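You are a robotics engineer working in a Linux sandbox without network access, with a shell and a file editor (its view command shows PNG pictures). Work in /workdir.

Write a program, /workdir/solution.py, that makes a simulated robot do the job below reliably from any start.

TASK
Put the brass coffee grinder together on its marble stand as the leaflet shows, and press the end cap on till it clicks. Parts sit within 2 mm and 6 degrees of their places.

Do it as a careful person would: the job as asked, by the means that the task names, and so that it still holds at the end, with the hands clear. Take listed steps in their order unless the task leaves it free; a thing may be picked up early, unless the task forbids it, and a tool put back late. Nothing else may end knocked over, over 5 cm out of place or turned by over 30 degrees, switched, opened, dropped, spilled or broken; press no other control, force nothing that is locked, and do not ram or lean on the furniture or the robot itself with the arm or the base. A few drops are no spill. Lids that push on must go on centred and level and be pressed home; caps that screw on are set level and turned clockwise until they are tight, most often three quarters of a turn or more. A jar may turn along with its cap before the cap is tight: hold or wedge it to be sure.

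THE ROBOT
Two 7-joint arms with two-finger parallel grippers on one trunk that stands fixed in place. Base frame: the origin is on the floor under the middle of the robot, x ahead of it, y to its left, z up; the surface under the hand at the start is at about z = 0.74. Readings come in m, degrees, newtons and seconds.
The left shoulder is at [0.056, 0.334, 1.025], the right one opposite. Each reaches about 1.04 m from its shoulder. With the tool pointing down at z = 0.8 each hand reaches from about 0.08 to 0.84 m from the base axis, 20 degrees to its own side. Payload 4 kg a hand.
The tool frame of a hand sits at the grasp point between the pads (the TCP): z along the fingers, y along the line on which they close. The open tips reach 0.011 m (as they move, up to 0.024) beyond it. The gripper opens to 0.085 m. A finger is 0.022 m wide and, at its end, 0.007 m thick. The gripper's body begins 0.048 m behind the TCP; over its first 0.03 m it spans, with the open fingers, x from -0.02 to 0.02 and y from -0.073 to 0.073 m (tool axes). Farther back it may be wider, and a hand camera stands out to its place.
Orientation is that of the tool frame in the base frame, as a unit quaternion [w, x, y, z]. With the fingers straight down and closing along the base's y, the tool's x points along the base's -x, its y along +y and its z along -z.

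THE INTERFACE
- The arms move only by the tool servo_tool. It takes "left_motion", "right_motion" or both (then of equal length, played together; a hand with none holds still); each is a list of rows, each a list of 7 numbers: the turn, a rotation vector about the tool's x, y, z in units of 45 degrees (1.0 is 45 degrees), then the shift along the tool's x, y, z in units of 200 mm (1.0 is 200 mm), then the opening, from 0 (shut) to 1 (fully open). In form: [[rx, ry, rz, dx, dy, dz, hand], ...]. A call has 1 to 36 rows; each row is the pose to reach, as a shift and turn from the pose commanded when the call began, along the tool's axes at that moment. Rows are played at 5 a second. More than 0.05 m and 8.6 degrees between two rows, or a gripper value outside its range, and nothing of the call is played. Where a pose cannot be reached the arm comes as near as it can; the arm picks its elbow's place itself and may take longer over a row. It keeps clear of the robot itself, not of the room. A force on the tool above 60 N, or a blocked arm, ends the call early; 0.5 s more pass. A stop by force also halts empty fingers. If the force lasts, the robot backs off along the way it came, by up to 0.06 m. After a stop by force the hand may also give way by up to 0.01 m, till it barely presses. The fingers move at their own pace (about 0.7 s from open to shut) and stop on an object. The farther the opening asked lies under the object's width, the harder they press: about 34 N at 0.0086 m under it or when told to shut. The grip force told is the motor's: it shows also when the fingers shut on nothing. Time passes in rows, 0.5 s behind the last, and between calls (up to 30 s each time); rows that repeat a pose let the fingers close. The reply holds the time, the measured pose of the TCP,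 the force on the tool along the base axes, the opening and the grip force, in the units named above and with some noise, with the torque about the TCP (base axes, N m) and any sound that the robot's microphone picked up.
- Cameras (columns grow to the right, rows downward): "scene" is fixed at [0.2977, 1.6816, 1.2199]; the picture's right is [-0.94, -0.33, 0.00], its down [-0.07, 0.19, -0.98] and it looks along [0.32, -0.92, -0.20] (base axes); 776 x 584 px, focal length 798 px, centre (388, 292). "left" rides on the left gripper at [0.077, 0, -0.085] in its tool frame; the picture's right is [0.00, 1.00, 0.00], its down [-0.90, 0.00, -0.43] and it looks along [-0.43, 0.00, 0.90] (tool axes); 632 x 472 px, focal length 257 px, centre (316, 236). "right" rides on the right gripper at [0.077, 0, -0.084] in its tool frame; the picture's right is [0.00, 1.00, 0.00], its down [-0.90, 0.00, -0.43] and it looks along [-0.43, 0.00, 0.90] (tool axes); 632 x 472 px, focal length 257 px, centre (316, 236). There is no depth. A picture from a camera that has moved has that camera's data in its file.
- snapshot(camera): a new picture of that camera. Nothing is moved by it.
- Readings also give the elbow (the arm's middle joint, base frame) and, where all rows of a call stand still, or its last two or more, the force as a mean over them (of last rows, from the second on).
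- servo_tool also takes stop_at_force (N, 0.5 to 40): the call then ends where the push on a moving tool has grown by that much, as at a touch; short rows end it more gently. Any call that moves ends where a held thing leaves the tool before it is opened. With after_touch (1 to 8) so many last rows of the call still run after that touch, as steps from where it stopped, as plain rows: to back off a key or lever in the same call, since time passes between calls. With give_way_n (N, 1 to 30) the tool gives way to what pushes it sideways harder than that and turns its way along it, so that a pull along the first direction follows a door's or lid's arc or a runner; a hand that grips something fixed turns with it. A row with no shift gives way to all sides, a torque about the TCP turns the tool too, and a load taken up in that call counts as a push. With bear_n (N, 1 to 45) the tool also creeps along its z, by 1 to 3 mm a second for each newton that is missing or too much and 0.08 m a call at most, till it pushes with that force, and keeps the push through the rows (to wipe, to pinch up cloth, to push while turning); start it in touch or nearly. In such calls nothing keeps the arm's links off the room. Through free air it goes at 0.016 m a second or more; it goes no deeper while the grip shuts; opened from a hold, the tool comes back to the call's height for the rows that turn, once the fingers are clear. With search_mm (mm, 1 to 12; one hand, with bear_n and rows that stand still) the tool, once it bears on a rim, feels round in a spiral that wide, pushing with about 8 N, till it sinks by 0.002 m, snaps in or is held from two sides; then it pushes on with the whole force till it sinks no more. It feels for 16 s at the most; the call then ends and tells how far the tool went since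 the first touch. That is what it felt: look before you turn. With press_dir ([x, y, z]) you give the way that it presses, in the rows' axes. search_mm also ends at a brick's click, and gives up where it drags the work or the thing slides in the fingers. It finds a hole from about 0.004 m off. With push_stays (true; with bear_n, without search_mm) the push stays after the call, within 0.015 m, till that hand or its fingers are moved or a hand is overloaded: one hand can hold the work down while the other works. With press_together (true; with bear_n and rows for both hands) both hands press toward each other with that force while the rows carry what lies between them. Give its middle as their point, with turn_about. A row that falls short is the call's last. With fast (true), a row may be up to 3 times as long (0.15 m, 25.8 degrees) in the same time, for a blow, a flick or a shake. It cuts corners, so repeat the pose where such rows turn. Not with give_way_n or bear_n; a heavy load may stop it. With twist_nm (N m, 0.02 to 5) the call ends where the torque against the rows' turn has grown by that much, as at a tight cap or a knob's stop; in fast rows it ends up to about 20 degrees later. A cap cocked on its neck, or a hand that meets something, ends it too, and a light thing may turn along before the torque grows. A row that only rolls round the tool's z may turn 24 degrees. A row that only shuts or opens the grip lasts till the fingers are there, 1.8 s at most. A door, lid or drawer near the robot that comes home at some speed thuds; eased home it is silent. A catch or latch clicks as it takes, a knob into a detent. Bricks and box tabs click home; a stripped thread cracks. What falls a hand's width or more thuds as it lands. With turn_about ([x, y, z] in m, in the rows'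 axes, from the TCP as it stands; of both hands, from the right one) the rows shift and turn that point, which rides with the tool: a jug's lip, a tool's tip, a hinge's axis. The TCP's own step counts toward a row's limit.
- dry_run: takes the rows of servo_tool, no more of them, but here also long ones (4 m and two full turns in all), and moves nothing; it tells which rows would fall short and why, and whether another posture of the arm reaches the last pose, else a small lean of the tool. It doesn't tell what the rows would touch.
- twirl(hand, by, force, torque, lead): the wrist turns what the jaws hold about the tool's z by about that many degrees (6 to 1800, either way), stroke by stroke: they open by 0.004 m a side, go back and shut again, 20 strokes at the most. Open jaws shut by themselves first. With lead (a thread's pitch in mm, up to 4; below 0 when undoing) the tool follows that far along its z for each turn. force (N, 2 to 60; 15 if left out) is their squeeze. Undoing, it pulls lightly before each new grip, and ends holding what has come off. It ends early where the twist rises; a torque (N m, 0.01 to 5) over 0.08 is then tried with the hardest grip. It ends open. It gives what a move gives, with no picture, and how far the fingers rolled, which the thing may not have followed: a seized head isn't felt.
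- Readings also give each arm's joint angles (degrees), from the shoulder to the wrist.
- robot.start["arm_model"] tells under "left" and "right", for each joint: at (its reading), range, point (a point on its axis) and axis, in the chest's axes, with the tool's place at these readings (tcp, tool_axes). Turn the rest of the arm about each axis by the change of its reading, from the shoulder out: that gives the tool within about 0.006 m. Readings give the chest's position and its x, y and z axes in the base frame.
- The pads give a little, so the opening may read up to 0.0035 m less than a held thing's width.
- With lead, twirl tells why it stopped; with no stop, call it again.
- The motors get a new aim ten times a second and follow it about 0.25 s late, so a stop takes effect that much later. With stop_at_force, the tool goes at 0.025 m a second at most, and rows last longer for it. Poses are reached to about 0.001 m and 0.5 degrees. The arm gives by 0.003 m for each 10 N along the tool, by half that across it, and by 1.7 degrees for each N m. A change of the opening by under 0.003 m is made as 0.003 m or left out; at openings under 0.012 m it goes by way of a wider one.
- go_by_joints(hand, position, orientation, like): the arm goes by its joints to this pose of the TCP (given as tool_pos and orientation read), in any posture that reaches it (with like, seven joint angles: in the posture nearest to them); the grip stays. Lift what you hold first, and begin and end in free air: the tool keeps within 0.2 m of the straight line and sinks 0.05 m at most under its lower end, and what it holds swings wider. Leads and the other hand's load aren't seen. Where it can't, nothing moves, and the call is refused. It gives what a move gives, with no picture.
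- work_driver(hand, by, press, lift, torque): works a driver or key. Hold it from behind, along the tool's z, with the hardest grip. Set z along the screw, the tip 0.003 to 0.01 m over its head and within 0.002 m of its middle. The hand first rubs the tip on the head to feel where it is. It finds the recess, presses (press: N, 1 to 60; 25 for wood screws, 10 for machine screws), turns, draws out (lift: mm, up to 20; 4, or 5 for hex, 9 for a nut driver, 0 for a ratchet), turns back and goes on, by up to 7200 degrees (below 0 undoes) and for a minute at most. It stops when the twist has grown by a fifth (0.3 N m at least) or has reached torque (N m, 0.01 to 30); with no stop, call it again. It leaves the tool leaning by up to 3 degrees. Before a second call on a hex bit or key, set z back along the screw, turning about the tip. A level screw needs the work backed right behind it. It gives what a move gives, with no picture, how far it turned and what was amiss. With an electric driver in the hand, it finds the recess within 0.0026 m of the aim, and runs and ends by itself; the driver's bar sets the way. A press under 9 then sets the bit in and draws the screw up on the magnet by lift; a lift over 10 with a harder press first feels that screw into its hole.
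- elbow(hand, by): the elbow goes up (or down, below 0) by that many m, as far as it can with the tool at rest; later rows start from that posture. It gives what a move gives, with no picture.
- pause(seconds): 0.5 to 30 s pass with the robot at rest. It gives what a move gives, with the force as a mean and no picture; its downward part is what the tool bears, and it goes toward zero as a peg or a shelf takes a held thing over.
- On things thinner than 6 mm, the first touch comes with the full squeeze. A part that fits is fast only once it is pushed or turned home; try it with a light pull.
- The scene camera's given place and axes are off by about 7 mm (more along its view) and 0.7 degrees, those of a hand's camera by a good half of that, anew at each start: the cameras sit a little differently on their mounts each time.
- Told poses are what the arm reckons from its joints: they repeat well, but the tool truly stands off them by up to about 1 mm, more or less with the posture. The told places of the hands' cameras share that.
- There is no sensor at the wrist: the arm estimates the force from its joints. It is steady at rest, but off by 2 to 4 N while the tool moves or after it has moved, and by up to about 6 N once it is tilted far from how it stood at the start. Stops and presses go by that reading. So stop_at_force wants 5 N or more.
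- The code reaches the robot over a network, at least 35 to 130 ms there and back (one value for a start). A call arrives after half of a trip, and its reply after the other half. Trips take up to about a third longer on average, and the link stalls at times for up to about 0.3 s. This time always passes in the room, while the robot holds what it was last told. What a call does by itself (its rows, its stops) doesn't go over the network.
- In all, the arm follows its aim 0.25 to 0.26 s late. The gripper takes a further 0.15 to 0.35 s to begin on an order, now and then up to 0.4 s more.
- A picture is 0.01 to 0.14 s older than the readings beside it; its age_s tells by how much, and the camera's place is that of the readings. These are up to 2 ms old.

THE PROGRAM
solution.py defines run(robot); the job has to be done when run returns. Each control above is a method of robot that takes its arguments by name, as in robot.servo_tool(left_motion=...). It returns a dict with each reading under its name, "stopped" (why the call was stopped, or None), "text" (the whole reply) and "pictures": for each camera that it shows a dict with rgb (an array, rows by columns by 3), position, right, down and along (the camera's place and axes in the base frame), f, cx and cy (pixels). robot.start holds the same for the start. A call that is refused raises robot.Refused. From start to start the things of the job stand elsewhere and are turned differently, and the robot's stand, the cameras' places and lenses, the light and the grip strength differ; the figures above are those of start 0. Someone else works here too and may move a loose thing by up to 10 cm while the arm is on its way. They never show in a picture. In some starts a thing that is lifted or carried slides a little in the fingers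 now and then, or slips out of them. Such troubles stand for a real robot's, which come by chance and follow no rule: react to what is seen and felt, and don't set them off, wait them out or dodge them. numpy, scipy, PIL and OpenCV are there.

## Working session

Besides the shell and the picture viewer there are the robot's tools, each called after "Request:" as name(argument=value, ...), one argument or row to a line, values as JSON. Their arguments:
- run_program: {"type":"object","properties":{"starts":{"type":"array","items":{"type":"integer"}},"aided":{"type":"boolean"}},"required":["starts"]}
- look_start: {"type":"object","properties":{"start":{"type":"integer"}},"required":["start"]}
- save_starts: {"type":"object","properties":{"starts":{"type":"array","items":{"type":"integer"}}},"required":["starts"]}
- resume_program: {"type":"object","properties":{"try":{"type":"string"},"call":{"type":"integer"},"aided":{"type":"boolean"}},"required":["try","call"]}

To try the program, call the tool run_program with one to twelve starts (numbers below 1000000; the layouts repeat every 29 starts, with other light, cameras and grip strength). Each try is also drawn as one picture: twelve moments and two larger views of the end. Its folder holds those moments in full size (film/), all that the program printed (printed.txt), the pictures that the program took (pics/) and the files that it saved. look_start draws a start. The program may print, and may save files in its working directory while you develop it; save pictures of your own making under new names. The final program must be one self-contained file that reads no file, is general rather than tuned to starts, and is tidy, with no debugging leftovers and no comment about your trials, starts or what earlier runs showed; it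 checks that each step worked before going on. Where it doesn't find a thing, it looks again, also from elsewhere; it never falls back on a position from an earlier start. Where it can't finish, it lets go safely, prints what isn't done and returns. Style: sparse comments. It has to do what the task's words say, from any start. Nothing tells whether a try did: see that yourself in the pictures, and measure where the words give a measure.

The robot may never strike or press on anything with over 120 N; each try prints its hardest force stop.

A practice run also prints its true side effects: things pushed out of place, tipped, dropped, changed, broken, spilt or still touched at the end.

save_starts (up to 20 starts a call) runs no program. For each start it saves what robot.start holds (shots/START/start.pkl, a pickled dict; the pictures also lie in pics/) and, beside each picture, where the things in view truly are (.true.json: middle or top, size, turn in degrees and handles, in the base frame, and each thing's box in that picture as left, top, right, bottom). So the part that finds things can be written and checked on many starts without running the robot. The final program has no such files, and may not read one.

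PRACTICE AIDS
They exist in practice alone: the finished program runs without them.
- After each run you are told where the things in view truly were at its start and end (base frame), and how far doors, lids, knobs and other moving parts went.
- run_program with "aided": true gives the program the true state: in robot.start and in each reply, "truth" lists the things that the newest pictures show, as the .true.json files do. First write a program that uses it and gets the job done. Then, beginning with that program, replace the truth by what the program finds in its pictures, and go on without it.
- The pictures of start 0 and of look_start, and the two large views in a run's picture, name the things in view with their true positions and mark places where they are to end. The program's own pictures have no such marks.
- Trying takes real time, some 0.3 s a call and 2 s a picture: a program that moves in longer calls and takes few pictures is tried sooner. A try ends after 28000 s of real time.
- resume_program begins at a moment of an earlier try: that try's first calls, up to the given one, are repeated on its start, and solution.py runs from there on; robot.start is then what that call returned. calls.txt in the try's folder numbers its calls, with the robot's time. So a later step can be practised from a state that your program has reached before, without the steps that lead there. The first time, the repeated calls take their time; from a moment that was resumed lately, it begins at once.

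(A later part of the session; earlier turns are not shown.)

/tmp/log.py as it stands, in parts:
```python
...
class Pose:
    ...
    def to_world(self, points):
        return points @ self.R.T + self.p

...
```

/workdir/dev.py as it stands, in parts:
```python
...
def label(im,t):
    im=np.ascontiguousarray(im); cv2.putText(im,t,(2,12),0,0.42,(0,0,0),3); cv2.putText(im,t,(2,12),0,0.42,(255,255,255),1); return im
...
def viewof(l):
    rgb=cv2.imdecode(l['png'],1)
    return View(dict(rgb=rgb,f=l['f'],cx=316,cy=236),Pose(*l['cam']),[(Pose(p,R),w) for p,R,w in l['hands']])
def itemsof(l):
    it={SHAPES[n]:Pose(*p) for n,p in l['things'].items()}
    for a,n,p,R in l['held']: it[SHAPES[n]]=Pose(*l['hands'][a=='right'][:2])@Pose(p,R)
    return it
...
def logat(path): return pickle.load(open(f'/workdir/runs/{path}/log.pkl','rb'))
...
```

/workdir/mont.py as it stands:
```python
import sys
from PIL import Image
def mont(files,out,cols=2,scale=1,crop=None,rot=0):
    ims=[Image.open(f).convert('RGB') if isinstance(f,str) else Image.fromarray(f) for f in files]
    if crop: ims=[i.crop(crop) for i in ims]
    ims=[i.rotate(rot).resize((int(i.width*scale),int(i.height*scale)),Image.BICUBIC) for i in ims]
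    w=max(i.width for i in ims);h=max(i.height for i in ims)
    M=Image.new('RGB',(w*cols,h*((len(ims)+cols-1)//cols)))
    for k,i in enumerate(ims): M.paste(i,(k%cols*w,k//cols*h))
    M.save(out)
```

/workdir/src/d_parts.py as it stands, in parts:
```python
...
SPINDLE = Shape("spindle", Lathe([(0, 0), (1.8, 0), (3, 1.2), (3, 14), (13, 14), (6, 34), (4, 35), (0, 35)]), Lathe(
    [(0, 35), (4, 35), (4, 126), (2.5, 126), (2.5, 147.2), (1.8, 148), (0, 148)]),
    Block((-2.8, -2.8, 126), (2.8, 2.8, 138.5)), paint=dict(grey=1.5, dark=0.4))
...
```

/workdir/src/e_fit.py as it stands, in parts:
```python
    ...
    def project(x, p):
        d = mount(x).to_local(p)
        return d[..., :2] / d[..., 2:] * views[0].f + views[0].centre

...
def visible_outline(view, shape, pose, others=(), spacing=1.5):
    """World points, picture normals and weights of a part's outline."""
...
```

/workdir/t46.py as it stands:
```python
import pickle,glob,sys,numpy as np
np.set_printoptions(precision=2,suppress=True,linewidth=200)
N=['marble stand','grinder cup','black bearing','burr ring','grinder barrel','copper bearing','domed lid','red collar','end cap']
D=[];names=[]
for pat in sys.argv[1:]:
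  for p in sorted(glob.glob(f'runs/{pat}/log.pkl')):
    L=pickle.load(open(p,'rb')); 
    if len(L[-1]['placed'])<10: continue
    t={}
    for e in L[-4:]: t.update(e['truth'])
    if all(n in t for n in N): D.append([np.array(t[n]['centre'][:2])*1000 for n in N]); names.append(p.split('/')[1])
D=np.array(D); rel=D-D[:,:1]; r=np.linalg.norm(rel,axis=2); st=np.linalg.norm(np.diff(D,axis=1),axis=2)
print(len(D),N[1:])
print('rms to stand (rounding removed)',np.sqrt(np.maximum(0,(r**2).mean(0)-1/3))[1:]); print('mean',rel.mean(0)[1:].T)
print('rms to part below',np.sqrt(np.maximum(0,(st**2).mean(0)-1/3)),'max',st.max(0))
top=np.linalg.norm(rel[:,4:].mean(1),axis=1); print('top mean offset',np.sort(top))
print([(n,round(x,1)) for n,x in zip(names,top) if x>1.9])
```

```bash
cd /workdir && export OMP_NUM_THREADS=1 && python summ.py '036_*'; python t46.py '036_*'; grep -n -E "=====|centre|TRUE|lowered|pushed|entered|TROUBLE|drag" runs/036_start4002/notes.txt | cut -c1-150
```

```text
start4002 |cup drag L30 a2>2 P5/13.7N >-0 |blac R0 e1 e2 e3 e4 e5 a3>4 P2/2.7N >0 |spin L60 e1 e2 e3 e4 e5 e6 a6>7 P12/25.9N >-0 |burr L45 e1 a3>3 P7/17.3N >-0 |barr L60 a3>3 P9/14.1N >-5 TRUE(3,-1,-0,t0) |copp L30 a5>2 |lid L0 a6>1 |red L0 a2>1 |cran L0 a2>1 yaw-90 yaw-90 |end R0 e1 e2 e3 e4 e5 a3>0 P8/24.6N >-3 TRUE(3,0,1,t1) yaw-90 P7/20.8N P7/19.8N !the end cap has not clicked
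start4005 |cup drag L30 a2>0 |blac R30 a2>2 |spin R60 a3>7 P11/23.3N >-0 |burr L45 a2>0 |barr R60 a3>0 |copp L30 a5>2 |lid R0 a5>-0 |red L30 a3>0 |cran L0 a2>0 yaw-90 yaw-90 |end R0 a2>0 P5/12.4N >-2 yaw-90
start4008 |cup drag L30 a2>0 |blac R0 a2>1 |spin L60 a3>2 yaw-105 TRUE(2,-62,-67,t55) !unseen !the right arm cannot reach there !unseen !the right arm cannot reach there !unseen !the right arm cannot reach there !unseen
start4011 |cup drag L30 a2>0 |blac R30 a2>3 |spin R60 a3>8 P14/32.9N >-1 |burr L45 a2>0 |barr R60 a2>1 |copp L30 a5>2 |lid R0 a6>-0 |red L30 a3>1 |cran L30 a3>1 yaw-90 yaw-90 |end R0 a3>1 P5/15.3N >-0 yaw-89
start4014 |cup L30 a2>1 |blac L45 a3>2 |spin L60 a2>8 P14/29.9N >-1 |burr L45 a2>1 |barr R90 !slip R45 !slip !the right arm cannot reach there !unseen !the right arm cannot reach there !unseen !the right arm cannot reach there !unseen !the right arm cannot reach there !unseen !the right arm cannot reach there !unseen !the right arm cannot reach there !unseen !the right arm cannot reach there
start4017 |cup drag L30 a2>1 |blac R30 !slip R0 a2>3 |spin L60 a3>8 P16/32.8N >-1 yaw-94 |burr L45 !slip L45 !ref a2>0 |barr R60 a3>1 |copp L30 a4>2 |lid R0 a4>-0 |red L30 a2>1 |cran L45 !ref a2>1 yaw-94 yaw-94 aim yaw-89 |end R0 a2>-1 P7/19.5N >-2 yaw-89
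start4020 |cup L30 a2>1 |blac R30 a2>2 |spin R60 a2>10 P16/33.9N >-2 |burr L45 a2>0 |barr R60 a3>1 |copp L30 a5>2 |lid R0 a5>-1 |red L30 a3>0 |cran L30 !ref a3>1 yaw-90 yaw-90 |end R0 a3>1 P7/18.8N >-0 yaw-89
start4023 |cup L30 a2>2 |blac R30 a3>2 |spin R60 a3>8 P18/32.2N >-2 |burr L45 a3>1 |barr L75 a3>0 |copp L30 !slip L15 a5>2 |lid R30 R15 !ref a5>1 |red L30 a2>1 |cran L0 a2>0 yaw-90 yaw-90 |end R15 a2>2 P6/13.9N >0 yaw-89
start4026 |cup drag drag L15 a2>1 |blac R30 a2>2 |spin R60 a3>8 P15/N >-1 |burr L45 a3>1 |barr R75 a3>2 |copp L30 a5>3 |lid R0 a6>-0 |red L30 a2>1 |cran L30 a2>-0 yaw-90 yaw-90 |end R0 R0 a3>1 P9/20.5N >-0 yaw-90
start4029 |cup L30 a2>1 |blac R0 !slip R30 a3>1 |spin R60 a3>8 P14/27.3N >-1 |burr L45 !slip L45 a2>1 |barr R90 a3>1 |copp L30 a4>3 |lid R0 a5>0 |red L30 !grasp L30 L0 a2>1 |cran L30 a3>0 yaw-90 yaw-90 |end R0 a3>-0 P8/18.5N >-2 yaw-90
start4030 |cup L30 a2>2 |blac R0 !the right arm has no clear way !the right arm has no clear way !slip R30 a2>2 |spin L60 a3>9 P18/35.1N >-1 |burr L45 a2>0 |barr R60 !slip R60 e1 a3>1 |copp L30 a4>3 |lid L0 a6>-0 |red L0 a2>-0 |cran L15 a2>0 yaw-91 yaw-91 |end R15 a2>2 P11/23.5N >0 yaw-91
start4033 |cup L30 a2>0 |blac R45 a3>2 |spin R60 a2>8 P19/31.7N >-1 |burr L45 a2>0 |barr R45 a3>1 |copp L45 a5>2 |lid R30 a5>0 |red L30 a2>1 |cran L30 !ref a2>0 yaw-90 yaw-90 |end R30 a3>1 P12/22.4N >-2 yaw-90 P11/25.1N
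10 ['grinder cup', 'black bearing', 'burr ring', 'grinder barrel', 'copper bearing', 'domed lid', 'red collar', 'end cap']
rms to stand (rounding removed) [0.75 0.68 0.98 1.21 1.03 1.03 1.21 1.4 ]
mean [[ 0.5  0.3  0.5  0.4  0.7  0.9  0.9  1.1]
 [ 0.2 -0.3 -0.2 -0.2 -0.3 -0.1 -0.1  0. ]]
rms to part below [0.75 0.88 1.08 0.61 0.82 0.26 0.   0.41] max [1.41 1.41 2.   1.41 1.41 1.41 1.   1.  ]
top mean offset [0.2  0.28 0.45 0.6  0.8  0.82 0.82 1.28 1.81 2.6 ]
[('036_start4002', np.float64(2.6))]
14:[16 42s] ===== cup
15:[16 42s] drag [489.7 -61.7 747.6] 7.05262097641361 -0.028395621002365423 [np.float64(0.04339562100236539), np.float64(0.038604378997634595)]
32:[46 105s] entered 0 -2.4 [0.3 0.4 0.1]
33:[48 108s] lowered 2.2 [-1.7  0.8 -1. ]
40:[60 115s] pushed -0.3 [-1.7  0.6  1.1]
41:[68 119s] centre [-0.2 -0.3  0. ] [-0.1 -0.  -0.1] [-1.2 -2.1  0. ]
43:[73 122s] TRUE grinder cup [1. 0.] z 0 tilt 0 yaw -17.0
44:[73 122s] ===== black bearing
67:[110 159s] entered 0 -1.9 [ 0.2 -0.1  0.1]
68:[116 163s] entered 1 -0.4 [ 0.4 -0.3  1.6]
69:[122 166s] entered 2 -2.0 [-0.3  0.2  0. ]
70:[128 170s] entered 3 -1.4 [0.2 0.4 0.6]
72:[135 175s] entered 4 -0.4 [ 0.  -0.3  1.6]
73:[141 179s] entered 5 -2.6 [ 0.2 -0.2 -0.6]
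74:[143 180s] lowered 4.4 [-2.2 -0.8  3.1]
78:[149 184s] pushed 0.2 [-2.  -0.9  2.9]
79:[151 184s] centre [0. 0. 0.] [0. 0. 0.] [-2.  -0.9  2.9]
81:[156 188s] TRUE black bearing [1. 1.] z 0 tilt 0 yaw -61.0
82:[156 188s] ===== spindle
103:[195 225s] entered 0 -1.1 [0.7 0.1 0.5]
104:[201 229s] entered 1 -0.9 [-0.3 -0.4  0.7]
105:[207 233s] entered 2 -1.0 [ 0.6 -0.   0.5]
106:[213 237s] entered 3 -1.0 [-1.  -0.6  0.5]
107:[219 241s] entered 4 -0.9 [-0.2 -0.1  0.7]
108:[225 244s] entered 5 -0.8 [ 0.6 -0.5  0.8]
109:[231 248s] entered 6 -1.1 [-0.4 -0.1  0.4]
125:[252 259s] entered 0 -3.6 [-0.8  0.1 -0.2]
127:[255 262s] lowered 7.4 [ 1.6 -2.  -3.3]
141:[281 279s] pushed -0.5 [ 1.  -1.6  0.1]
143:[286 282s] TRUE burr spindle [ 2. -1.] z 0 tilt 0 yaw -90.0
144:[286 282s] ===== burr ring
165:[320 318s] entered 0 -1.1 [0.1 0.  0.7]
166:[326 322s] entered 1 -2.3 [ 0.1 -0.6 -0.4]
167:[328 323s] lowered 2.7 [ 0.4 -2.  -3.5]
176:[344 333s] pushed -0.3 [-0.7 -1.6  0.2]
177:[352 337s] centre [0.3 0.6 0. ] [-0.1 -0.5  0.1] [-1.1  0.3 -3. ]
179:[357 340s] TRUE burr ring [ 1. -1.] z 0 tilt 0 yaw 71.0
180:[357 340s] ===== barrel
202:[393 385s] entered 0 -2.4 [-0.1  0.1 -0.2]
203:[395 386s] lowered 3.3 [ 2.2 -1.4 -3.3]
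214:[415 399s] pushed -4.6 [ 1.4 -1.3  0. ]
215:[423 402s] centre [-6.3  4.3  0. ] [ 0.1 -0.1  0. ] [ 0.1 -0.4  1. ]
217:[428 406s] TRUE grinder barrel [ 3. -1.] z -0 tilt 0 yaw -44.0
218:[428 406s] ===== copper bearing
234:[455 435s] entered 0 -4.3 [-0.2  0.4  0.2]
250:[477 448s] entered 0 -3.9 [-0.  -0.2 -0.3]
251:[479 449s] lowered 1.9 [ 1.5 -0.7 -2.7]
252:[481 449s] centre [0. 0. 0.] [0. 0. 0.] [ 1.5 -0.7 -2.7]
254:[486 452s] TRUE copper bearing [ 2. -1.] z 0 tilt 0 yaw -31.0
255:[486 452s] ===== lid
275:[525 485s] entered 0 -4.7 [-0.2  0.3 -0.5]
291:[547 497s] entered 0 -2.8 [ 0.1 -0.4  0.7]
292:[549 498s] lowered 0.9 [-1.2  1.5  1.8]
293:[551 498s] centre [0. 0. 0.] [0. 0. 0.] [-1.2  1.5  1.8]
295:[556 502s] TRUE domed lid [1. 0.] z 0 tilt 0 yaw 167.0
296:[556 502s] ===== red collar
311:[580 525s] entered 0 -4.8 [ 0.4 -0.2 -0.7]
312:[582 528s] lowered 0.8 [1.6 1.1 0.8]
314:[587 532s] TRUE red collar [2. 1.] z 0 tilt 0 yaw -32.0
315:[587 532s] ===== crank
330:[613 564s] entered 0 -4.2 [-0.1  0.1 -0.1]
331:[615 566s] entered 0 -3.6 [-0.4  0.1  0.5]
332:[617 568s] lowered 1.0 [ 0.3 -0.8  0.5]
334:[622 571s] TRUE grinder crank [  2. -33.] z -6 tilt 6 yaw -90.0
336:[624 571s] TRUE grinder crank [  2. -33.] z -6 tilt 6 yaw -90.0
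337:[624 571s] ===== end cap
360:[668 610s] entered 0 -0.5 [0.1 1.  4.4]
362:[675 616s] entered 1 -0.6 [0.5 0.7 4.3]
364:[682 620s] entered 2 -0.5 [0.2 0.4 4.4]
366:[689 625s] entered 3 -0.7 [0.6 0.6 4.2]
368:[696 630s] entered 4 -0.4 [-0.1  0.5  4.5]
369:[702 634s] entered 5 -4.9 [-0.4 -0.2 -0. ]
370:[704 636s] lowered 0.0 [-3.9 -0.6  4.7]
380:[722 648s] pushed -3.1 [-3.2 -1.3  4.1]
382:[727 651s] TRUE end cap [3. 0.] z 1 tilt 1 yaw -156.0
384:[729 651s] TRUE grinder crank [  3. -33.] z -8 tilt 7 yaw -90.0
401:[774 687s] TROUBLE the end cap has not clicked
```

View /workdir/runs/036_start4002/film.png

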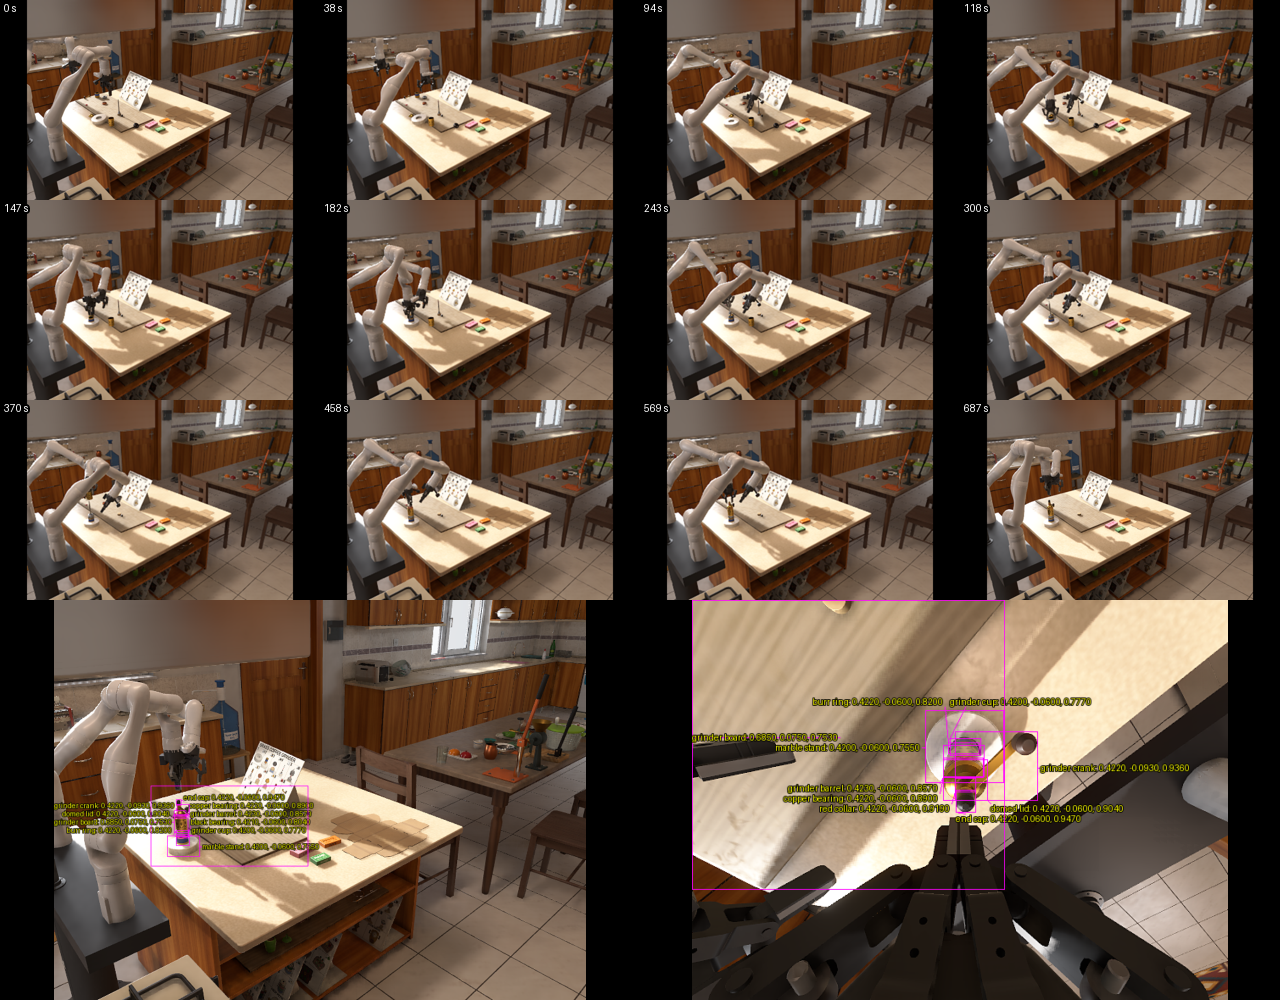

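```bash
cd /workdir && sed -n 1,3p runs/036_start4002/notes.txt | cut -c1-200;  sed -n 14,82p runs/036_start4002/notes.txt | cut -c1-170; echo ...; sed -n 180,217p runs/036_start4002/notes.txt | cut -c1-170; echo ...; sed -n 337,402p runs/036_start4002/notes.txt | cut -c1-170
```

```text
[6 17s] park left
[15 38s] park right
[16 42s] search marble stand [(0.77, [488, -62, 762]), (0.16, [757, -405, 755]), (0.14, [790, -523, 755]), (0.2, [771, -406, 755]), (0.13, [735, -512, 755]), (0.12, [878, 248, 767]), (0.09, [874, 253,
[16 42s] ===== cup
[16 42s] drag [489.7 -61.7 747.6] 7.05262097641361 -0.028395621002365423 [np.float64(0.04339562100236539), np.float64(0.038604378997634595)]
[18 73s] confirm marble stand 0.04 [-6.6 -4.4  0.5] 8
[18 73s] search marble stand [(0.81, [429, -60, 755]), (0.17, [381, 35, 755]), (0.18, [432, -76, 755])]
[19 75s] POSE cup tilt 0 true 0 [ 0.1 -1.3 -0. ]
[19 75s] plan cup left True 30 [ -35.   52.  -25.   75.  -11.   44. -106.]
[22 80s] confirm cup 1.36 [ 0.3  0.  -0. ] 0
[27 87s] hold 0.62 [-0.2  0.1  0.5] [0.  0.7 0. ]
[32 98s] hold 0.56 [-0.2  0.   0. ] [ 0.1 -0.3 -0. ]
[37 100s]   mouth [-8.  1.  3.] 0.2 [-0.3 -0.  -0. ]
[38 100s]   mouth [-8.  -0.7  2. ] 0.28 [-0.8 -0.1 -0. ]
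[38 100s]   held 0.61 [ 0.5  0.9 -0. ]
[38 100s] align marble stand [8.4 1.7 5. ] 0.3
[42 103s]   moved [-0.4 -0.1  0.1]
[43 103s]   mouth [-8.   1.3  3.3] 0.15 [-0.5 -0.4 -0. ]
[44 103s]   mouth [-8.  -0.7  2. ] 0.29 [-0.7 -0.  -0. ]
[44 103s]   held 0.64 [ 0.3  0.3 -0.4]
[44 103s] align marble stand [-0.1  0.   3.7] 0.5
[46 105s] entered 0 -2.4 [0.3 0.4 0.1]
[48 108s] lowered 2.2 [-1.7  0.8 -1. ]
[50 109s]    push [ 0.1  0.  -2.2] [-1.4  0.5  0. ]
[52 110s]    push [ 0.1  0.  -2.4] [-1.9  1.   2.5]
[54 111s]    push [ 0.  -0.1 -2.5] [-2.5  1.8  6.2]
[56 113s]    push [-0.1 -0.3 -2.6] [-3.2  2.9 10.4]
[58 114s]    push [-0.1 -0.1 -2.7] [-5.   3.3 13.7]
[60 115s]    eased [ 0.2 -0.2 -2.5] [-1.7  0.6  1.1]
[60 115s] pushed -0.3 [-1.7  0.6  1.1]
[68 119s] centre [-0.2 -0.3  0. ] [-0.1 -0.  -0.1] [-1.2 -2.1  0. ]
[73 122s]   inspect 2 0.54 [-0.6  0.3 -1.7] 1.0 -74.9
[73 122s] TRUE grinder cup [1. 0.] z 0 tilt 0 yaw -17.0
[73 122s] ===== black bearing
[73 122s] POSE black bearing tilt 36 true 37 [-1.5 -0.3  0.1]
[73 122s] plan black bearing right True 0 [-32.  65. -25.  55. -12.  76. -82.]
[77 128s] confirm black bearing 0.75 [ 0.4  0.3 -0. ] 36
[77 128s] search black bearing [(0.73, [657, -354, 759]), (0.24, [734, -451, 748]), (0.17, [558, -277, 760]), (0.18, [557, -343, 760]), (0.24, [821, -336, 748]), (0.08, [
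[82 136s] hold 0.46 [-0.2  0.1  1.3] [-0.5 -1.1 -0. ]
[82 136s] side [0.526, 0.408]
[88 147s] hold 0.5 [ 0.3  0.1 -0.4] [-0.5  0.2 -0. ]
[93 150s]   mouth [-8.  -1.   1.7] 0.23 [-0.5  0.   0. ]
[94 150s]   mouth [-8.   1.   1.7] 0.33 [ 0.1  0.1 -0. ]
[94 150s]   held 0.51 [ 0.1 -0.3  0.4]
[94 150s] align cup [8.5 0.4 5.5] 0.2
[96 151s]   moved [-0.1  0.1 -0.3]
[97 151s]   mouth [-8.  -0.7  2.3] 0.21 [-1.4 -0.3  0. ]
[98 151s]   mouth [-8.   1.   1.7] 0.33 [ 0.1  0.  -0. ]
[98 151s]   held 0.51 [ 0. -0.  0.]
[98 151s] align cup [0.9 0.  3. ] 0.4
[102 154s]   moved [ 0.3 -1.  -0.3]
[103 154s]   mouth [-8.  -0.7  2. ] 0.2 [-1.4 -0.6  0. ]
[104 154s]   mouth [-8.   1.   1.7] 0.32 [ 0.1  0.1 -0. ]
[104 154s]   held 0.5 [ 0.1 -0.1  0.2]
[104 154s] align cup [ 0.4 -0.9  4.2] 0.2
[108 157s]   moved [ 0.   0.1 -0.5]
[110 159s] entered 0 -1.9 [ 0.2 -0.1  0.1]
[116 163s] entered 1 -0.4 [ 0.4 -0.3  1.6]
[122 166s] entered 2 -2.0 [-0.3  0.2  0. ]
[128 170s] entered 3 -1.4 [0.2 0.4 0.6]
[134 174s]   reply servo_tool stopped in row 5 (right hand): the force on the tool changed by as much as was asked; the commanded pose now lies on the row's line, as far 
[135 175s] entered 4 -0.4 [ 0.  -0.3  1.6]
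[141 179s] entered 5 -2.6 [ 0.2 -0.2 -0.6]
[143 180s] lowered 4.4 [-2.2 -0.8  3.1]
[145 181s]    push [-0.2  0.1 -2.3] [-1.8  0.4  2.4]
[147 182s]    push [ 0.2  0.3 -4.2] [-2.2 -0.8  2.7]
[149 184s]    eased [ 0.1  0.2 -4.2] [-2.  -0.9  2.9]
[149 184s] pushed 0.2 [-2.  -0.9  2.9]
[151 184s] centre [0. 0. 0.] [0. 0. 0.] [-2.  -0.9  2.9]
[156 188s]   inspect 2 0.46 [-1.4  0.4 -1.1] 1.4 44.6
[156 188s] TRUE black bearing [1. 1.] z 0 tilt 0 yaw -61.0
[156 188s] ===== spindle
...
[357 340s] ===== barrel
[357 340s] POSE barrel tilt 0 true 0 [-0.6 -1.1  0. ]
[357 340s] plan barrel left True 60 [  8.  66. -25.  74. -51.  51. -57.]
[357 340s] park right
[362 350s] confirm barrel 1.22 [-0.6 -1.9  0.1] 0
[367 357s] hold 0.58 [ 0.1  0.1 -1. ] [ 0.1  0.2 -0.1]
[367 357s] park left
[373 369s] hold 0.52 [ 0.4 -0.1 -0.3] [ 0.1  0.7 -0.2]
[378 376s]   mouth [-8.   0.   1.3] 0.29 [ 0.5 -0.5 -0. ]
[379 376s]   mouth [-7.3 -2.7  0.3] 0.32 [ 0.2 -0.3 -0. ]
[379 376s]   held 0.46 [ 0.1  0.1 -0.1]
[379 376s] align burr ring [7.6 0.2 5.6] 0.6
[383 379s]   moved [-0.2  0.5 -0.1]
[384 379s]   mouth [-8.   1.   2.3] 0.23 [ 0.  -0.4 -0. ]
[385 379s]   mouth [-7.7 -2.3  0.3] 0.31 [ 0.3 -0.4 -0. ]
[385 379s]   held 0.47 [1.4 2.1 1. ]
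[385 379s] align burr ring [1.5 1.2 4. ] 1.1
[389 382s]   moved [ 0.4 -0.4 -0.1]
[390 382s]   mouth [-8.   1.3  2.3] 0.24 [ 0.7 -0.5 -0. ]
[391 382s]   mouth [-8.  -2.   0.3] 0.3 [ 0.4 -0.6 -0. ]
[391 382s]   held 0.48 [0.2 0.3 0.2]
[391 382s] align burr ring [-0.2 -0.3  4.2] 0.3
[393 385s] entered 0 -2.4 [-0.1  0.1 -0.2]
[395 386s] lowered 3.3 [ 2.2 -1.4 -3.3]
[397 387s]    push [ 0.2 -0.4 -1.9] [ 2.7 -1.4 -3.2]
[399 388s]    push [ 0.2 -0.4 -2. ] [ 2.5 -0.6  0.8]
[401 390s]    push [ 0.1 -0.3 -2. ] [ 3.3 -0.8  4.5]
[403 391s]    push [ 0.  -0.3 -2. ] [ 3.  -0.4  8.2]
[405 392s]    push [ 0.2 -0.2 -2.1] [ 2.8 -0.6 11.9]
[407 393s]    push [ 0.1 -0.2 -2.2] [ 1.9  0.3 15.3]
[409 395s]    push [ 0.1 -0.4 -2.3] [ 1.6  1.  18.9]
[411 396s]    push [-0.2 -0.3 -2.4] [ 2.6  0.7 21.9]
[413 397s]    push [ 0.3  0.6 -8.4] [ 1.6  0.3 14.1]
[415 399s]    eased [ 0.4  0.1 -8. ] [ 1.4 -1.3  0. ]
[415 399s] pushed -4.6 [ 1.4 -1.3  0. ]
[423 402s] centre [-6.3  4.3  0. ] [ 0.1 -0.1  0. ] [ 0.1 -0.4  1. ]
[428 406s]   inspect 2 0.46 [ 0.9 -0.9 -1.6] 0.8 -15.0
[428 406s] TRUE grinder barrel [ 3. -1.] z -0 tilt 0 yaw -44.0
...
[624 571s] ===== end cap
[624 571s] POSE end cap tilt 0 true 0 [-1.4 -0.9 -0. ]
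[624 571s] plan end cap right True 0 [  9.  58. -25.  54.  22.  72. -90.]
[627 577s] confirm end cap 0.57 [0.9 0.1 0. ] 0
[627 577s] search end cap [(0.59, [668, -110, 760]), (0.57, [671, -128, 761]), (0.13, [576, -124, 760]), (0.16, [540, -197, 760]), (0.07, [575, -165, 760]), (0.14, [539, 
[635 585s] hold 0.45 [-0.1 -0.2  0.1] [ 0.1  1.1 -0. ]
[643 596s] hold 0.46 [-0.5  0.2  0.6] [-0.2 -1.   0. ]
[648 599s]   mouth [-5.3 -2.3 -0.7] 0.35 [-0.  -0.1 -0. ]
[649 599s]   mouth [-7.   0.3  1.3] 0.35 [ 0.  0. -0.]
[649 599s]   held 0.45 [-0.3  0.1 -0.3]
[649 599s] align spindle [5.6 2.6 6.8] 0.5
[653 602s]   moved [-0.1  0.3 -0. ]
[654 602s]   mouth [-8.   0.7  0.7] 0.31 [-0. -0.  0.]
[655 602s]   mouth [-7.   0.3  1.3] 0.35 [-0.  0. -0.]
[655 602s]   held 0.49 [ 0.3 -0.5  0.7]
[655 602s] align spindle [ 3.  -3.1  3.4] 0.9
[659 605s]   moved [-0.2 -0.7  0.8]
[660 605s]   mouth [-6.  -2.7 -0.3] 0.31 [-0.  0.  0.]
[661 605s]   mouth [-7.   0.3  1.3] 0.34 [ 0. -0. -0.]
[661 605s]   held 0.41 [-0.4  0.4 -0.7]
[661 605s] align spindle [-2.4  3.1  5.1] 0.6
[665 608s]   moved [-0.6 -0.2 -0.1]
[667 609s]   reply servo_tool stopped in row 6 (right hand): the force on the tool changed by as much as was asked; the commanded pose now lies on the row's line, as far 
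[668 610s] entered 0 -0.5 [0.1 1.  4.4]
[674 614s]   reply servo_tool stopped in row 5 (right hand): the force on the tool changed by as much as was asked; the commanded pose now lies on the row's line, as far 
[675 616s] entered 1 -0.6 [0.5 0.7 4.3]
[681 619s]   reply servo_tool stopped in row 4 (right hand): the force on the tool changed by as much as was asked; the commanded pose now lies on the row's line, as far 
[682 620s] entered 2 -0.5 [0.2 0.4 4.4]
[688 624s]   reply servo_tool stopped in row 5 (right hand): the force on the tool changed by as much as was asked; the commanded pose now lies on the row's line, as far 
[689 625s] entered 3 -0.7 [0.6 0.6 4.2]
[695 629s]   reply servo_tool stopped in row 5 (right hand): the force on the tool changed by as much as was asked; the commanded pose now lies on the row's line, as far 
[696 630s] entered 4 -0.4 [-0.1  0.5  4.5]
[702 634s] entered 5 -4.9 [-0.4 -0.2 -0. ]
[704 636s] lowered 0.0 [-3.9 -0.6  4.7]
[706 637s]    push [0.1 0.1 0. ] [-3.4 -1.   7.4]
[708 638s]    push [ 0.5  0.5 -0.1] [-3.3 -1.8 10.7]
[710 639s]    push [ 0.6  0.7 -0.3] [-3.4 -1.1 13.7]
[712 641s]    push [ 0.4  0.5 -0.4] [-3.2 -0.6 17.1]
[714 642s]    push [ 0.5  0.6 -0.5] [-3.1 -0.9 20.4]
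[716 643s]    push [ 0.4  0.3 -0.7] [-2.1 -1.2 23.4]
[718 644s]    push [ 0.2  0.  -2.4] [-2.5 -1.6 23.3]
[720 646s]    push [ 0.6  0.  -3.6] [-2.8 -0.9 24.6]
[722 648s]    eased [ 0.7  0.1 -3.1] [-3.2 -1.3  4.1]
[722 648s] pushed -3.1 [-3.2 -1.3  4.1]
[727 651s]   inspect 2 0.46 [0.7 0.6 0.1] 0.3 15.0
[727 651s] TRUE end cap [3. 0.] z 1 tilt 1 yaw -156.0
[729 651s]   inspect 2 0.37 [-0.9  0.7  0.6] 5.0 -90.0
[729 651s] TRUE grinder crank [  3. -33.] z -8 tilt 7 yaw -90.0
[736 660s]    push [ 0.1 -0.1 -1. ] [-2.1  1.7  4.5]
[738 661s]    push [ 0.2  0.1 -1.3] [-2.2  1.1  6.2]
[740 662s]    push [ 0.2  0.2 -1.5] [-2.6  0.9 10.3]
[742 664s]    push [ 0.2  0.4 -1.9] [-2.5  0.4 13.5]
[744 665s]    push [ 0.4  0.7 -2.1] [-2.6  0.2 17.2]
[746 666s]    push [ 0.2  0.6 -2.3] [-2.   0.7 18.7]
[748 667s]    push [ 0.9  0.9 -3.2] [-0.3  1.2 20.8]
[750 669s]    eased [ 1.2  0.9 -1. ] [-1.5 -0.1  4.7]
[758 676s]    push [ 0.1  0.1 -0.5] [-1.4 -1.1  6.2]
[760 678s]    push [ 0.   0.  -0.6] [-1.4  0.8  8.2]
[762 679s]    push [-0.1 -0.1 -0.8] [-1.1  1.6 11.2]
[764 680s]    push [ 0.5  0.8 -1. ] [-1.8  0.7 13.5]
[766 681s]    push [ 0.3  0.7 -1.3] [-1.9  0.9 15.8]
[768 683s]    push [ 0.6  0.7 -1.4] [-1.6  0.8 17.3]
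[770 684s]    push [ 0.2  0.9 -2.3] [-0.1  0.5 19.8]
[772 686s]    eased [-0.3  0.4 -0.4] [1.9 0.  3.1]
[774 687s] TROUBLE the end cap has not clicked
[774 687s] Traceback (most recent call last):
```

```bash
cd /workdir && sed -n '/===== black/,$p' runs/036_start4008/notes.txt | cut -c1-220 | head -120
```

```text
[71 125s] ===== black bearing
[71 125s] POSE black bearing tilt 0 true 0 [0.7 1.2 0. ]
[71 125s] plan black bearing right True 0 [ -8.  65. -25.  38.  23.  80.  52.]
[76 134s] confirm black bearing 0.83 [-0.4 -1.4 -0. ] 0
[81 140s] hold 0.5 [0.3 0.1 0.3] [ 0.   0.7 -0. ]
[81 140s] side [0.56, 0.379]
[88 158s] hold 0.5 [ 0.3 -0.1 -0.2] [-0.1 -0.4 -0. ]
[93 161s]   mouth [ 0.3  2.  -0.3] 0.45 [ 0.1 -0.4  0. ]
[94 161s]   mouth [-0.3 -1.   0. ] 0.58 [ 0.5  0.1 -0. ]
[94 161s]   held 0.51 [-0.2  0.2 -0.3]
[94 161s] align cup [-0.1 -0.9  6.6] 0.4
[98 164s]   moved [ 0.2 -0.3 -0.3]
[99 164s]   mouth [0. 2. 0.] 0.44 [ 0.4 -0.7 -0. ]
[100 164s]   mouth [-0.3 -1.   0. ] 0.57 [ 0.6  0.  -0. ]
[100 164s]   held 0.51 [ 0.  -0.1  0.1]
[100 164s] align cup [ 0.3 -0.2  3.4] 0.3
[102 166s] entered 0 -3.1 [ 0.3 -0.2  0.9]
[104 168s] lowered 1.1 [-1.3 -2.3 -0.5]
[110 170s] centre [ 0.5 -0.4  0. ] [-0.   0.2  0.1] [-1.6 -3.1 -0.2]
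[115 174s]   inspect 2 0.53 [-0.  -0.3 -0.8] 1.3 -104.8
[115 174s] TRUE black bearing [0. 0.] z 0 tilt 0 yaw -42.0
[115 174s] ===== spindle
[115 174s] POSE spindle tilt 0 true 0 [ 0.7  1.2 -1. ]
[115 174s] plan spindle left True 60 [  1.  65. -25.  64. -49.  52. -69.]
[115 174s] park right
[119 183s] confirm spindle 1.02 [-0.6 -4.5  0. ] 0
[124 190s] hold 0.29 [  6.3   0.1 -12. ] [-0.2 10.4  0.1]
[124 190s] park left
[129 204s] hold 0.19 [ 4.2  0.3 -4.7] [0.  3.9 0. ]
[134 207s]   mouth [ 0.  -0.3  0.3] 0.51 [-0.1 -0.1 -0. ]
[135 207s]   mouth [-0.7  2.7  0. ] 0.4 [-0.1 -0.2 -0. ]
[135 207s]   held 0.23 [-0.2 -7.1 -0.6]
[135 207s] align black bearing [ 0.  -7.4  6.8] 3.5
[137 209s]   moved [ 0.2  0.2 -0.6]
[138 209s]   mouth [0.3 1.3 1.3] 0.49 [-0.2 -0.1 -0. ]
[139 209s]   mouth [-0.7  2.7  0.3] 0.38 [ 0.1 -0.1 -0. ]
[139 209s]   held 0.21 [0.5 1.5 1.4]
[139 209s] align black bearing [ 0.8 -0.   3.9] 0.6
[143 212s]   moved [ 0.7 -0.  -0. ]
[144 212s]   mouth [0.  0.3 0.7] 0.5 [-0.2 -0.  -0. ]
[145 212s]   mouth [-0.7  2.7  0. ] 0.38 [-0.1 -0.2 -0. ]
[145 212s]   held 0.21 [ 0.2 -0.5 -0.3]
[145 212s] align black bearing [1.3 0.6 4.3] 0.2
[147 214s]   moved [-0.2  0.1  0.2]
[149 216s] entered 0 -3.8 [0.3 0.1 0.1]
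[151 218s] lowered 1.6 [-1.8 -1.6  2.2]
[156 221s]   inspect 2 0.13 [ 1.1  0.7 -1.2] 0.5 -0.0
[156 221s] TRUE burr spindle [  2. -62.] z -67 tilt 55 yaw -105.0
[156 221s] TROUBLE the spindle is not to be seen on its seat
[163 232s] search spindle [(0.54, [534, 40, 884]), (0.21, [604, 58, 791]), (0.28, [549, -42, 761]), (0.17, [531, -23, 790]), (0.14, [423, 65, 749]), (0.22, [549, -21, 791]), (0.15, [423, 65, 748]), (0.24, [516, -28, 749]
[177 256s] search spindle [(0.54, [534, 40, 884]), (0.26, [542, -49, 761]), (0.16, [424, 71, 750]), (0.23, [521, -14, 791]), (0.15, [412, 216, 749]), (0.19, [557, -17, 791]), (0.21, [611, 60, 790]), (0.12, [407, 338, 749
[191 284s] search spindle [(0.46, [540, 41, 884]), (0.21, [523, -13, 791]), (0.14, [405, 371, 751]), (0.14, [513, 428, 749]), (0.15, [575, 475, 763]), (0.25, [555, -2, 792]), (0.16, [577, 431, 761]), (0.19, [607, 62, 790
[197 302s] TROUBLE the right arm cannot reach there
[203 310s] search spindle [(0.46, [540, 41, 884]), (0.28, [541, -32, 790]), (0.15, [406, 325, 749]), (0.09, [473, -593, 749]), (0.28, [615, 61, 762]), (0.19, [522, -24, 790]), (0.2, [421, 82, 750]), (0.25, [545, -25, 791
[203 310s] TROUBLE the spindle is nowhere to be seen
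[207 323s] search spindle [(0.54, [533, 40, 885]), (0.2, [605, 64, 791]), (0.3, [566, -14, 761]), (0.15, [386, 2, 748]), (0.21, [515, -13, 791]), (0.15, [424, 70, 749]), (0.23, [549, -20, 791]), (0.3, [504, -22, 749]), (
[219 344s] park left
[222 349s] search spindle [(0.54, [533, 40, 885]), (0.17, [419, 70, 748]), (0.22, [520, -14, 791]), (0.14, [413, 221, 750]), (0.2, [566, -5, 792]), (0.21, [604, 65, 790]), (0.14, [408, 338, 750]), (0.14, [408, 293, 749])
[236 377s] search spindle [(0.46, [533, 45, 887]), (0.19, [356, 372, 750]), (0.15, [519, 437, 749]), (0.16, [527, 11, 792]), (0.24, [557, -2, 791]), (0.23, [425, 80, 749]), (0.2, [603, 50, 791]), (0.27, [848, 336, 759]),
[242 393s] TROUBLE the right arm cannot reach there
[248 401s] search spindle [(0.46, [533, 45, 887]), (0.31, [607, 466, 749]), (0.31, [607, 466, 749]), (0.29, [543, -24, 790]), (0.16, [407, 317, 749]), (0.18, [523, -9, 791]), (0.21, [420, 81, 748]), (0.26, [614, 69, 760]
[248 401s] TROUBLE the spindle is nowhere to be seen
[252 414s] search spindle [(0.53, [533, 40, 883]), (0.17, [608, 60, 791]), (0.29, [565, -16, 761]), (0.18, [424, 66, 750]), (0.22, [521, -18, 790]), (0.16, [419, 71, 749]), (0.22, [549, -21, 791]), (0.28, [505, -24, 748]
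[264 435s] park left
[267 440s] search spindle [(0.53, [533, 40, 883]), (0.16, [424, 69, 748]), (0.23, [521, -17, 791]), (0.14, [412, 240, 748]), (0.2, [556, -17, 791]), (0.16, [377, 394, 749]), (0.21, [605, 65, 790]), (0.15, [409, 293, 750]
[281 467s] search spindle [(0.45, [538, 41, 886]), (0.23, [523, -2, 791]), (0.14, [402, 350, 750]), (0.14, [528, 443, 752]), (0.16, [575, 475, 763]), (0.18, [602, 57, 790]), (0.15, [573, 425, 762]), (0.23, [555, -2, 792]
[287 485s] TROUBLE the right arm cannot reach there
[293 493s] search spindle [(0.45, [538, 41, 886]), (0.3, [544, -23, 790]), (0.14, [406, 327, 748]), (0.2, [527, -26, 791]), (0.2, [424, 70, 751]), (0.15, [413, 278, 751]), (0.24, [545, -25, 791]), (0.15, [418, 113, 749])
[293 493s] TROUBLE the spindle is nowhere to be seen
[297 506s] search spindle [(0.56, [533, 40, 884]), (0.19, [605, 56, 791]), (0.3, [565, -16, 760]), (0.13, [387, 3, 749]), (0.2, [521, -17, 791]), (0.23, [550, -24, 791]), (0.12, [418, 71, 749]), (0.25, [505, -24, 748]), 
[309 527s] park left
[312 533s] search spindle [(0.56, [533, 40, 884]), (0.14, [418, 70, 749]), (0.12, [422, 116, 749]), (0.23, [522, -18, 791]), (0.21, [555, -19, 791]), (0.19, [606, 46, 791]), (0.15, [379, 395, 749]), (0.17, [414, 268, 750
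[326 559s] Traceback (most recent call last):
  File "solution.py", line 2200, in run
    job.work()
    ~~~~~~~~^^
  File "solution.py", line 2063, in work
    self.fit_part(step)
    ~~~~~~~~~~~~~^^^^^^
  File "solution.py", line 2150, in fit_part
    super().fit_part(step)
    ~~~~~~~~~~~~~~~~^^^^^^
  File "solution.py", line 2005, in fit_part
    elif arm := arm or self.fetch(step):
                       ~~~~~~~~~~^^^^^^
  File "solution.py", line 1744, in fetch
    pose = self.locate(step.part)
  File "solution.py", line 1567, in locate
    self.seek([shape], self.last_seen[shape])
    ~~~~~~~~~^^^^^^^^^^^^^^^^^^^^^^^^^^^^^^^^
  File "solution.py", line 1561, in seek
    self.search(views, shape, near, 9.0 if attempt else 0.16, enough)
    ~~~~~~~~~~~^^^^^^^^^^^^^^^^^^^^^^^^^^^^^^^^^^^^^^^^^^^^^^^^^^^^^^
  File "solution.py", line 1531, in search
    self.note('search', shape.name, [(round(float(s), 2), p.to_world(shape.middle)) for s, p in found])
                                                          ^^^^^^^^^^
AttributeError: 'NoneType' object has no attribute 'to_world'
```

```bash
cd /workdir && sed -n '/===== barrel/,$p' runs/036_start4014/notes.txt | cut -c1-220 | head -50; sed -n 1,94p src/i_find.py
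```

```text
[200 218s] ===== barrel
[200 218s] POSE barrel tilt 89 true 90 [0.7 0.6 1.1]
[200 218s] plan barrel right True 90 [-10.  33. -25. 109.  19.  43. -26.]
[203 225s] confirm barrel 1.04 [-1.1 -0.1 -0. ] 89
[208 231s] hold 0.58 [-0.4  0.2  1.7] [-0.   0.3  0.3]
[211 240s]   reply go_by_joints stopped (right hand): the held thing left the tool; the commanded pose is now the measured one []
[212 242s] TROUBLE the barrel slipped out of the fingers
[217 250s] search barrel [(0.23, [515, 34, 805])]
[231 267s] search barrel [(0.93, [268, -355, 763]), (0.21, [679, 389, 783]), (0.15, [577, 17, 805])]
[231 267s] POSE barrel tilt 90 true 89 [-0.1  1.   0.8]
[231 267s] plan barrel right True 45 [ -41.   46.    5.  111.  -23.   69. -167.]
[234 274s] confirm barrel 1.06 [-0.5 -1.2 -1. ] 90
[239 281s] hold 0.6 [-1.   0.4  1.1] [-0.3 -0.8  0.3]
[241 289s]   reply go_by_joints stopped (right hand): the held thing left the tool; the commanded pose is now the measured one []
[242 291s] TROUBLE the barrel slipped out of the fingers
[243 293s]   reply servo_tool None [("right joints allow a turn about the tool's z of", [70.0, -360.0]), ('heard', 'thud')]
[247 297s] search barrel []
[259 313s] park left
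[262 317s] search barrel [(0.21, [680, 389, 783])]
[276 336s] search barrel [(0.22, [678, 383, 775]), (0.14, [582, 30, 806])]
[282 346s] TROUBLE the right arm cannot reach there
[288 355s] search barrel [(0.19, [686, 357, 775]), (0.27, [573, 48, 805]), (0.11, [588, -24, 804])]
[288 355s] TROUBLE the barrel is nowhere to be seen
[292 363s] search barrel []
[306 379s] search barrel [(0.26, [672, 374, 778])]
[320 401s] search barrel [(0.17, [677, 358, 783]), (0.25, [575, 22, 804])]
[326 411s] TROUBLE the right arm cannot reach there
[332 419s] search barrel [(0.14, [694, 373, 783]), (0.15, [517, 20, 804]), (0.22, [572, 51, 804])]
[332 419s] TROUBLE the barrel is nowhere to be seen
[336 427s] search barrel []
[350 443s] search barrel [(0.22, [681, 388, 783]), (0.06, [520, 25, 805])]
[364 464s] search barrel [(0.15, [692, 361, 783]), (0.16, [577, 15, 805])]
[370 474s] TROUBLE the right arm cannot reach there
[376 482s] search barrel [(0.2, [687, 352, 776]), (0.15, [518, 19, 804])]
[376 482s] TROUBLE the barrel is nowhere to be seen
[380 490s] search barrel []
[394 506s] search barrel [(0.23, [672, 375, 777])]
[408 527s] search barrel [(0.23, [678, 382, 775]), (0.23, [575, 21, 804])]
[414 538s] TROUBLE the right arm cannot reach there
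[420 545s] search barrel [(0.16, [686, 359, 775]), (0.16, [515, 22, 804]), (0.26, [573, 49, 804])]
[420 545s] TROUBLE the barrel is nowhere to be seen
[424 553s] search barrel []
[438 570s] search barrel [(0.22, [680, 388, 783]), (0.18, [541, -41, 783])]
[452 593s] search barrel [(0.21, [678, 384, 775]), (0.23, [576, 21, 804])]
[458 604s] TROUBLE the right arm cannot reach there
[464 613s] search barrel [(0.14, [677, 361, 777]), (0.09, [501, 52, 805]), (0.21, [574, 48, 804])]
[464 613s] TROUBLE the barrel is nowhere to be seen
[468 620s] search barrel []
[482 638s] search barrel [(0.22, [681, 388, 783])]
[496 662s] search barrel [(0.25, [677, 383, 776]), (0.15, [577, 13, 805])]
# Finding things

SEARCH_ORDER = [STAND, CUP, BARREL, BLACK, COPPER, RING, LID, CRANK, SPINDLE, COLLAR, CAP]
SWEEPS = {"left": (0.5, 0.32, 0.14), "right": (-0.54, -0.37, -0.2, -0.03)}
FAINT, LIKELY, SURE = 0.22, 0.55, 0.8
THRESHOLDS = (0.7, 0.7, 0.65, 0.47)


def mosaic(views, points, mix):
    """The mean of what the views show at the points, and how many of them do."""
    total = sum(sample(view.paint(mix), view.project(points)) for view in views)
    return total[..., 0] / (total[..., 1] + 0.01), total[..., 1]


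def nearest_views(views, point):
    views = [view for view in views if in_sight(view, point[None])[0]]
    return sorted(views, key=lambda view: np.linalg.norm(view.camera.p - point))[:3]


def best_of(options):
    return max(options, key=lambda option: option[0], default=(0, None))


class Finder(Planner):
    """Finds the things on the table."""

    def overview(self, arm, ys, x=0.6):
        views, arm.opening = [], 0 if arm.held else FULL_OPEN
        for y in ys:
            tool = Pose([x, y, 0.99], leaning(-80 * arm.side, 0))
            if self.gap(tool, FULL_OPEN, self.obstacles()) < 0.028:
                tool = tool + 0.04 * EZ
            self.travel(arm, tool)
            views.append(self.look(arm))
        return views

    def survey(self):
        """Passes each camera over its half of the table, calibrates it and finds what is there."""
        self.clutter, views = grid((300, 700, 0), 20) + [0.65, 0, TABLE + 0.165], []
        for k, arm in enumerate(self.arms):
            own = self.overview(arm, SWEEPS[arm.name])
            arm.mount = calibrate(own)
            for view in own:
                view.camera = view.hands[k][0] @ arm.mount
            views += own
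            self.park(arm)
        self.things[BOARD] = self.find_board(views)
        self.things[HOLDER] = self.things[BOARD] @ HOLDER_ON_BOARD
        for shape in SEARCH_ORDER:
            self.search(views, shape)
        self.seek(SEARCH_ORDER, near=0.6 * EX)
        self.clutter = self.find_clutter(views)

    def find_board(self, views):
        pose, shifts = Pose([0.68, 0, TABLE]), grid((130, 200, 0), 2.5)
        outline = BOARD.outline(EZ, 0.03)
        outline, scores = outline[outline[:, 2] > BOARD.height - MM], 0
        for k, sign in itertools.product((0, 1), (-1, 1)):
            edge = outline[np.isclose(outline[:, k] * sign, BOARD.boxes[1][0, k])]
            scores += sweep(views, pose.to_world(edge[:, :3]), edge[:, 3:6], shifts, 1.0)
        return fit(views, BOARD, pose + shifts[scores.argmax()], freedom([3, 3, 0], 0, 1))

    def find_clutter(self, views):
        """Points on the leaflet, which leans back behind the board, and on coloured packets beside it."""
        wall = grid((0, 420, 130), 20) + [0.165, 0, 0.13]
        wall[:, 0] += 0.38 * wall[:, 2]
        points = self.table_grid()
        tops = points + 0.022 * EZ
        vivid = mosaic(views, tops, dict(vivid=1))[0] > 0.6
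        vivid = cv2.morphologyEx(vivid.astype(np.uint8), cv2.MORPH_OPEN, np.ones((3, 3))) > 0
        tops = tops[vivid & (points[..., 2] == TABLE) & (points[..., 1] < self.things[BOARD].p[1])][::2]
        for shape, pose in self.occluders():
            tops = tops[np.linalg.norm(flat(tops - pose.to_world(shape.middle)), axis=1) > shape.reach + 0.02]
        return np.vstack([self.things[BOARD].to_world(wall), tops])

    def table_grid(self):
        """Places on and around the board."""
        x, y = np.meshgrid(np.arange(-0.42, 0.19, 0.004), np.arange(-0.7, 0.45, 0.004), indexing="ij")
        points = self.things[BOARD].to_world(np.dstack([x, y, 0 * x]))
        points[..., 2] = self.floor(points)
        return points

    def likely_spots(self, views, shape, near, reach):
        """The places that are most of the part's colour and not taken by something else."""
        points = self.table_grid() + min(shape.height / 2, shape.radius) * EZ
        paint, seen = mosaic(views, points, shape.patches[0][0])
        seen = np.minimum(seen, 1) * (self.table_room(points) > 0)
        size = shape.radius / 0.004 * (1.2 if shape is CRANK else 0.6)
        inner, outer = (cv2.GaussianBlur(paint * seen, (0, 0), s) / (cv2.GaussianBlur(seen, (0, 0), s) + 0.05)
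                        for s in (size, 2.5 * size))
        heat = inner - outer
        if shape is STAND:
            around = toward(np.arange(0, 360, 20))
            rims = np.vstack([around * 0.061, around * 0.0245]) + 0.015 * EZ
```

```bash
cd /workdir && export OMP_NUM_THREADS=1 && cat > t52.py <<'E'
from dev import *
L=logat('036_start4008'); ims=[]
for l in L:
    if 119<=l['n']<=156:
        v=viewof(l); it=itemsof(l); t=l['truth'].get('burr spindle')
        print(l['n'],l['arm'],l['tag'],t and (t['centre'],t['tilt'],t['yaw']), it[SPINDLE].to_world(SPINDLE.middle).round(4) if SPINDLE in it else None, [(h[2]*1000).round(1) for h in l['held']],l['hands'][0][2])
        if l['n'] in (119,124,129,134,135,156) or l['n']==144 or l['n']==145:
            im=(255*(v.rgb/255)**0.8).astype(np.uint8)
            if SPINDLE in it:
                for u in v.project(visible_outline(v,SPINDLE,it[SPINDLE],(),3)[0]): cv2.circle(im,tuple(np.round(u).astype(int)),0,(0,255,0),-1)
            ims.append(label(im[:,80:552],str(l['n'])))
cv2.imwrite('pics/a.png',cv2.cvtColor(np.vstack([np.hstack(ims[:4]),np.hstack(ims[4:8])]),cv2.COLOR_RGB2BGR))
E
python t52.py
```

```text
119 left ['fit_part', 'fetch', 'confirm'] ([0.67, -0.135, 0.827], 0, -90.0) [ 0.67 -0.13  0.83] [] 0.0335
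124 left ['fit_part', 'fetch', 'measure_hold'] ([0.67, -0.135, 0.828], 0, -92.0) [ 0.67 -0.14  0.87] [array([78.6, -0.3, 53.4])] 0.0076
129 left ['insert', 'insert', 'measure_hold'] ([0.541, 0.032, 0.888], 25, -96.0) [0.54 0.05 0.92] [array([84.9, -0.2, 41.4])] 0.0076
134 left ['align', 'align', 'compare'] ([0.541, 0.031, 0.872], 26, -96.0) [0.54 0.05 0.91] [array([84.9, -0.2, 41.4])] 0.0076
135 right ['align', 'align', 'compare'] ([0.541, 0.031, 0.872], 26, -96.0) [0.54 0.05 0.91] [array([84.9, -0.2, 41.4])] 0.0076
138 left ['align', 'align', 'compare'] ([0.541, 0.036, 0.868], 23, -95.0) [0.54 0.05 0.9 ] [array([83.1, -0.4, 48.3])] 0.0076
139 right ['align', 'align', 'compare'] ([0.541, 0.036, 0.868], 23, -95.0) [0.54 0.05 0.9 ] [array([83.1, -0.4, 48.3])] 0.0076
144 left ['align', 'align', 'compare'] ([0.542, 0.036, 0.869], 23, -95.0) [0.54 0.05 0.9 ] [array([82.3,  0.1, 46.3])] 0.0076
145 right ['align', 'align', 'compare'] ([0.542, 0.036, 0.869], 23, -95.0) [0.54 0.05 0.9 ] [array([82.3,  0.1, 46.3])] 0.0076
155 left ['settle', 'inspect', 'inspect'] ([0.543, -0.015, 0.797], 55, -105.0) [0.54 0.05 0.88] [] 0.0216
156 right ['settle', 'inspect', 'inspect'] ([0.543, -0.015, 0.797], 55, -105.0) [0.54 0.05 0.88] [] 0.0216
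```

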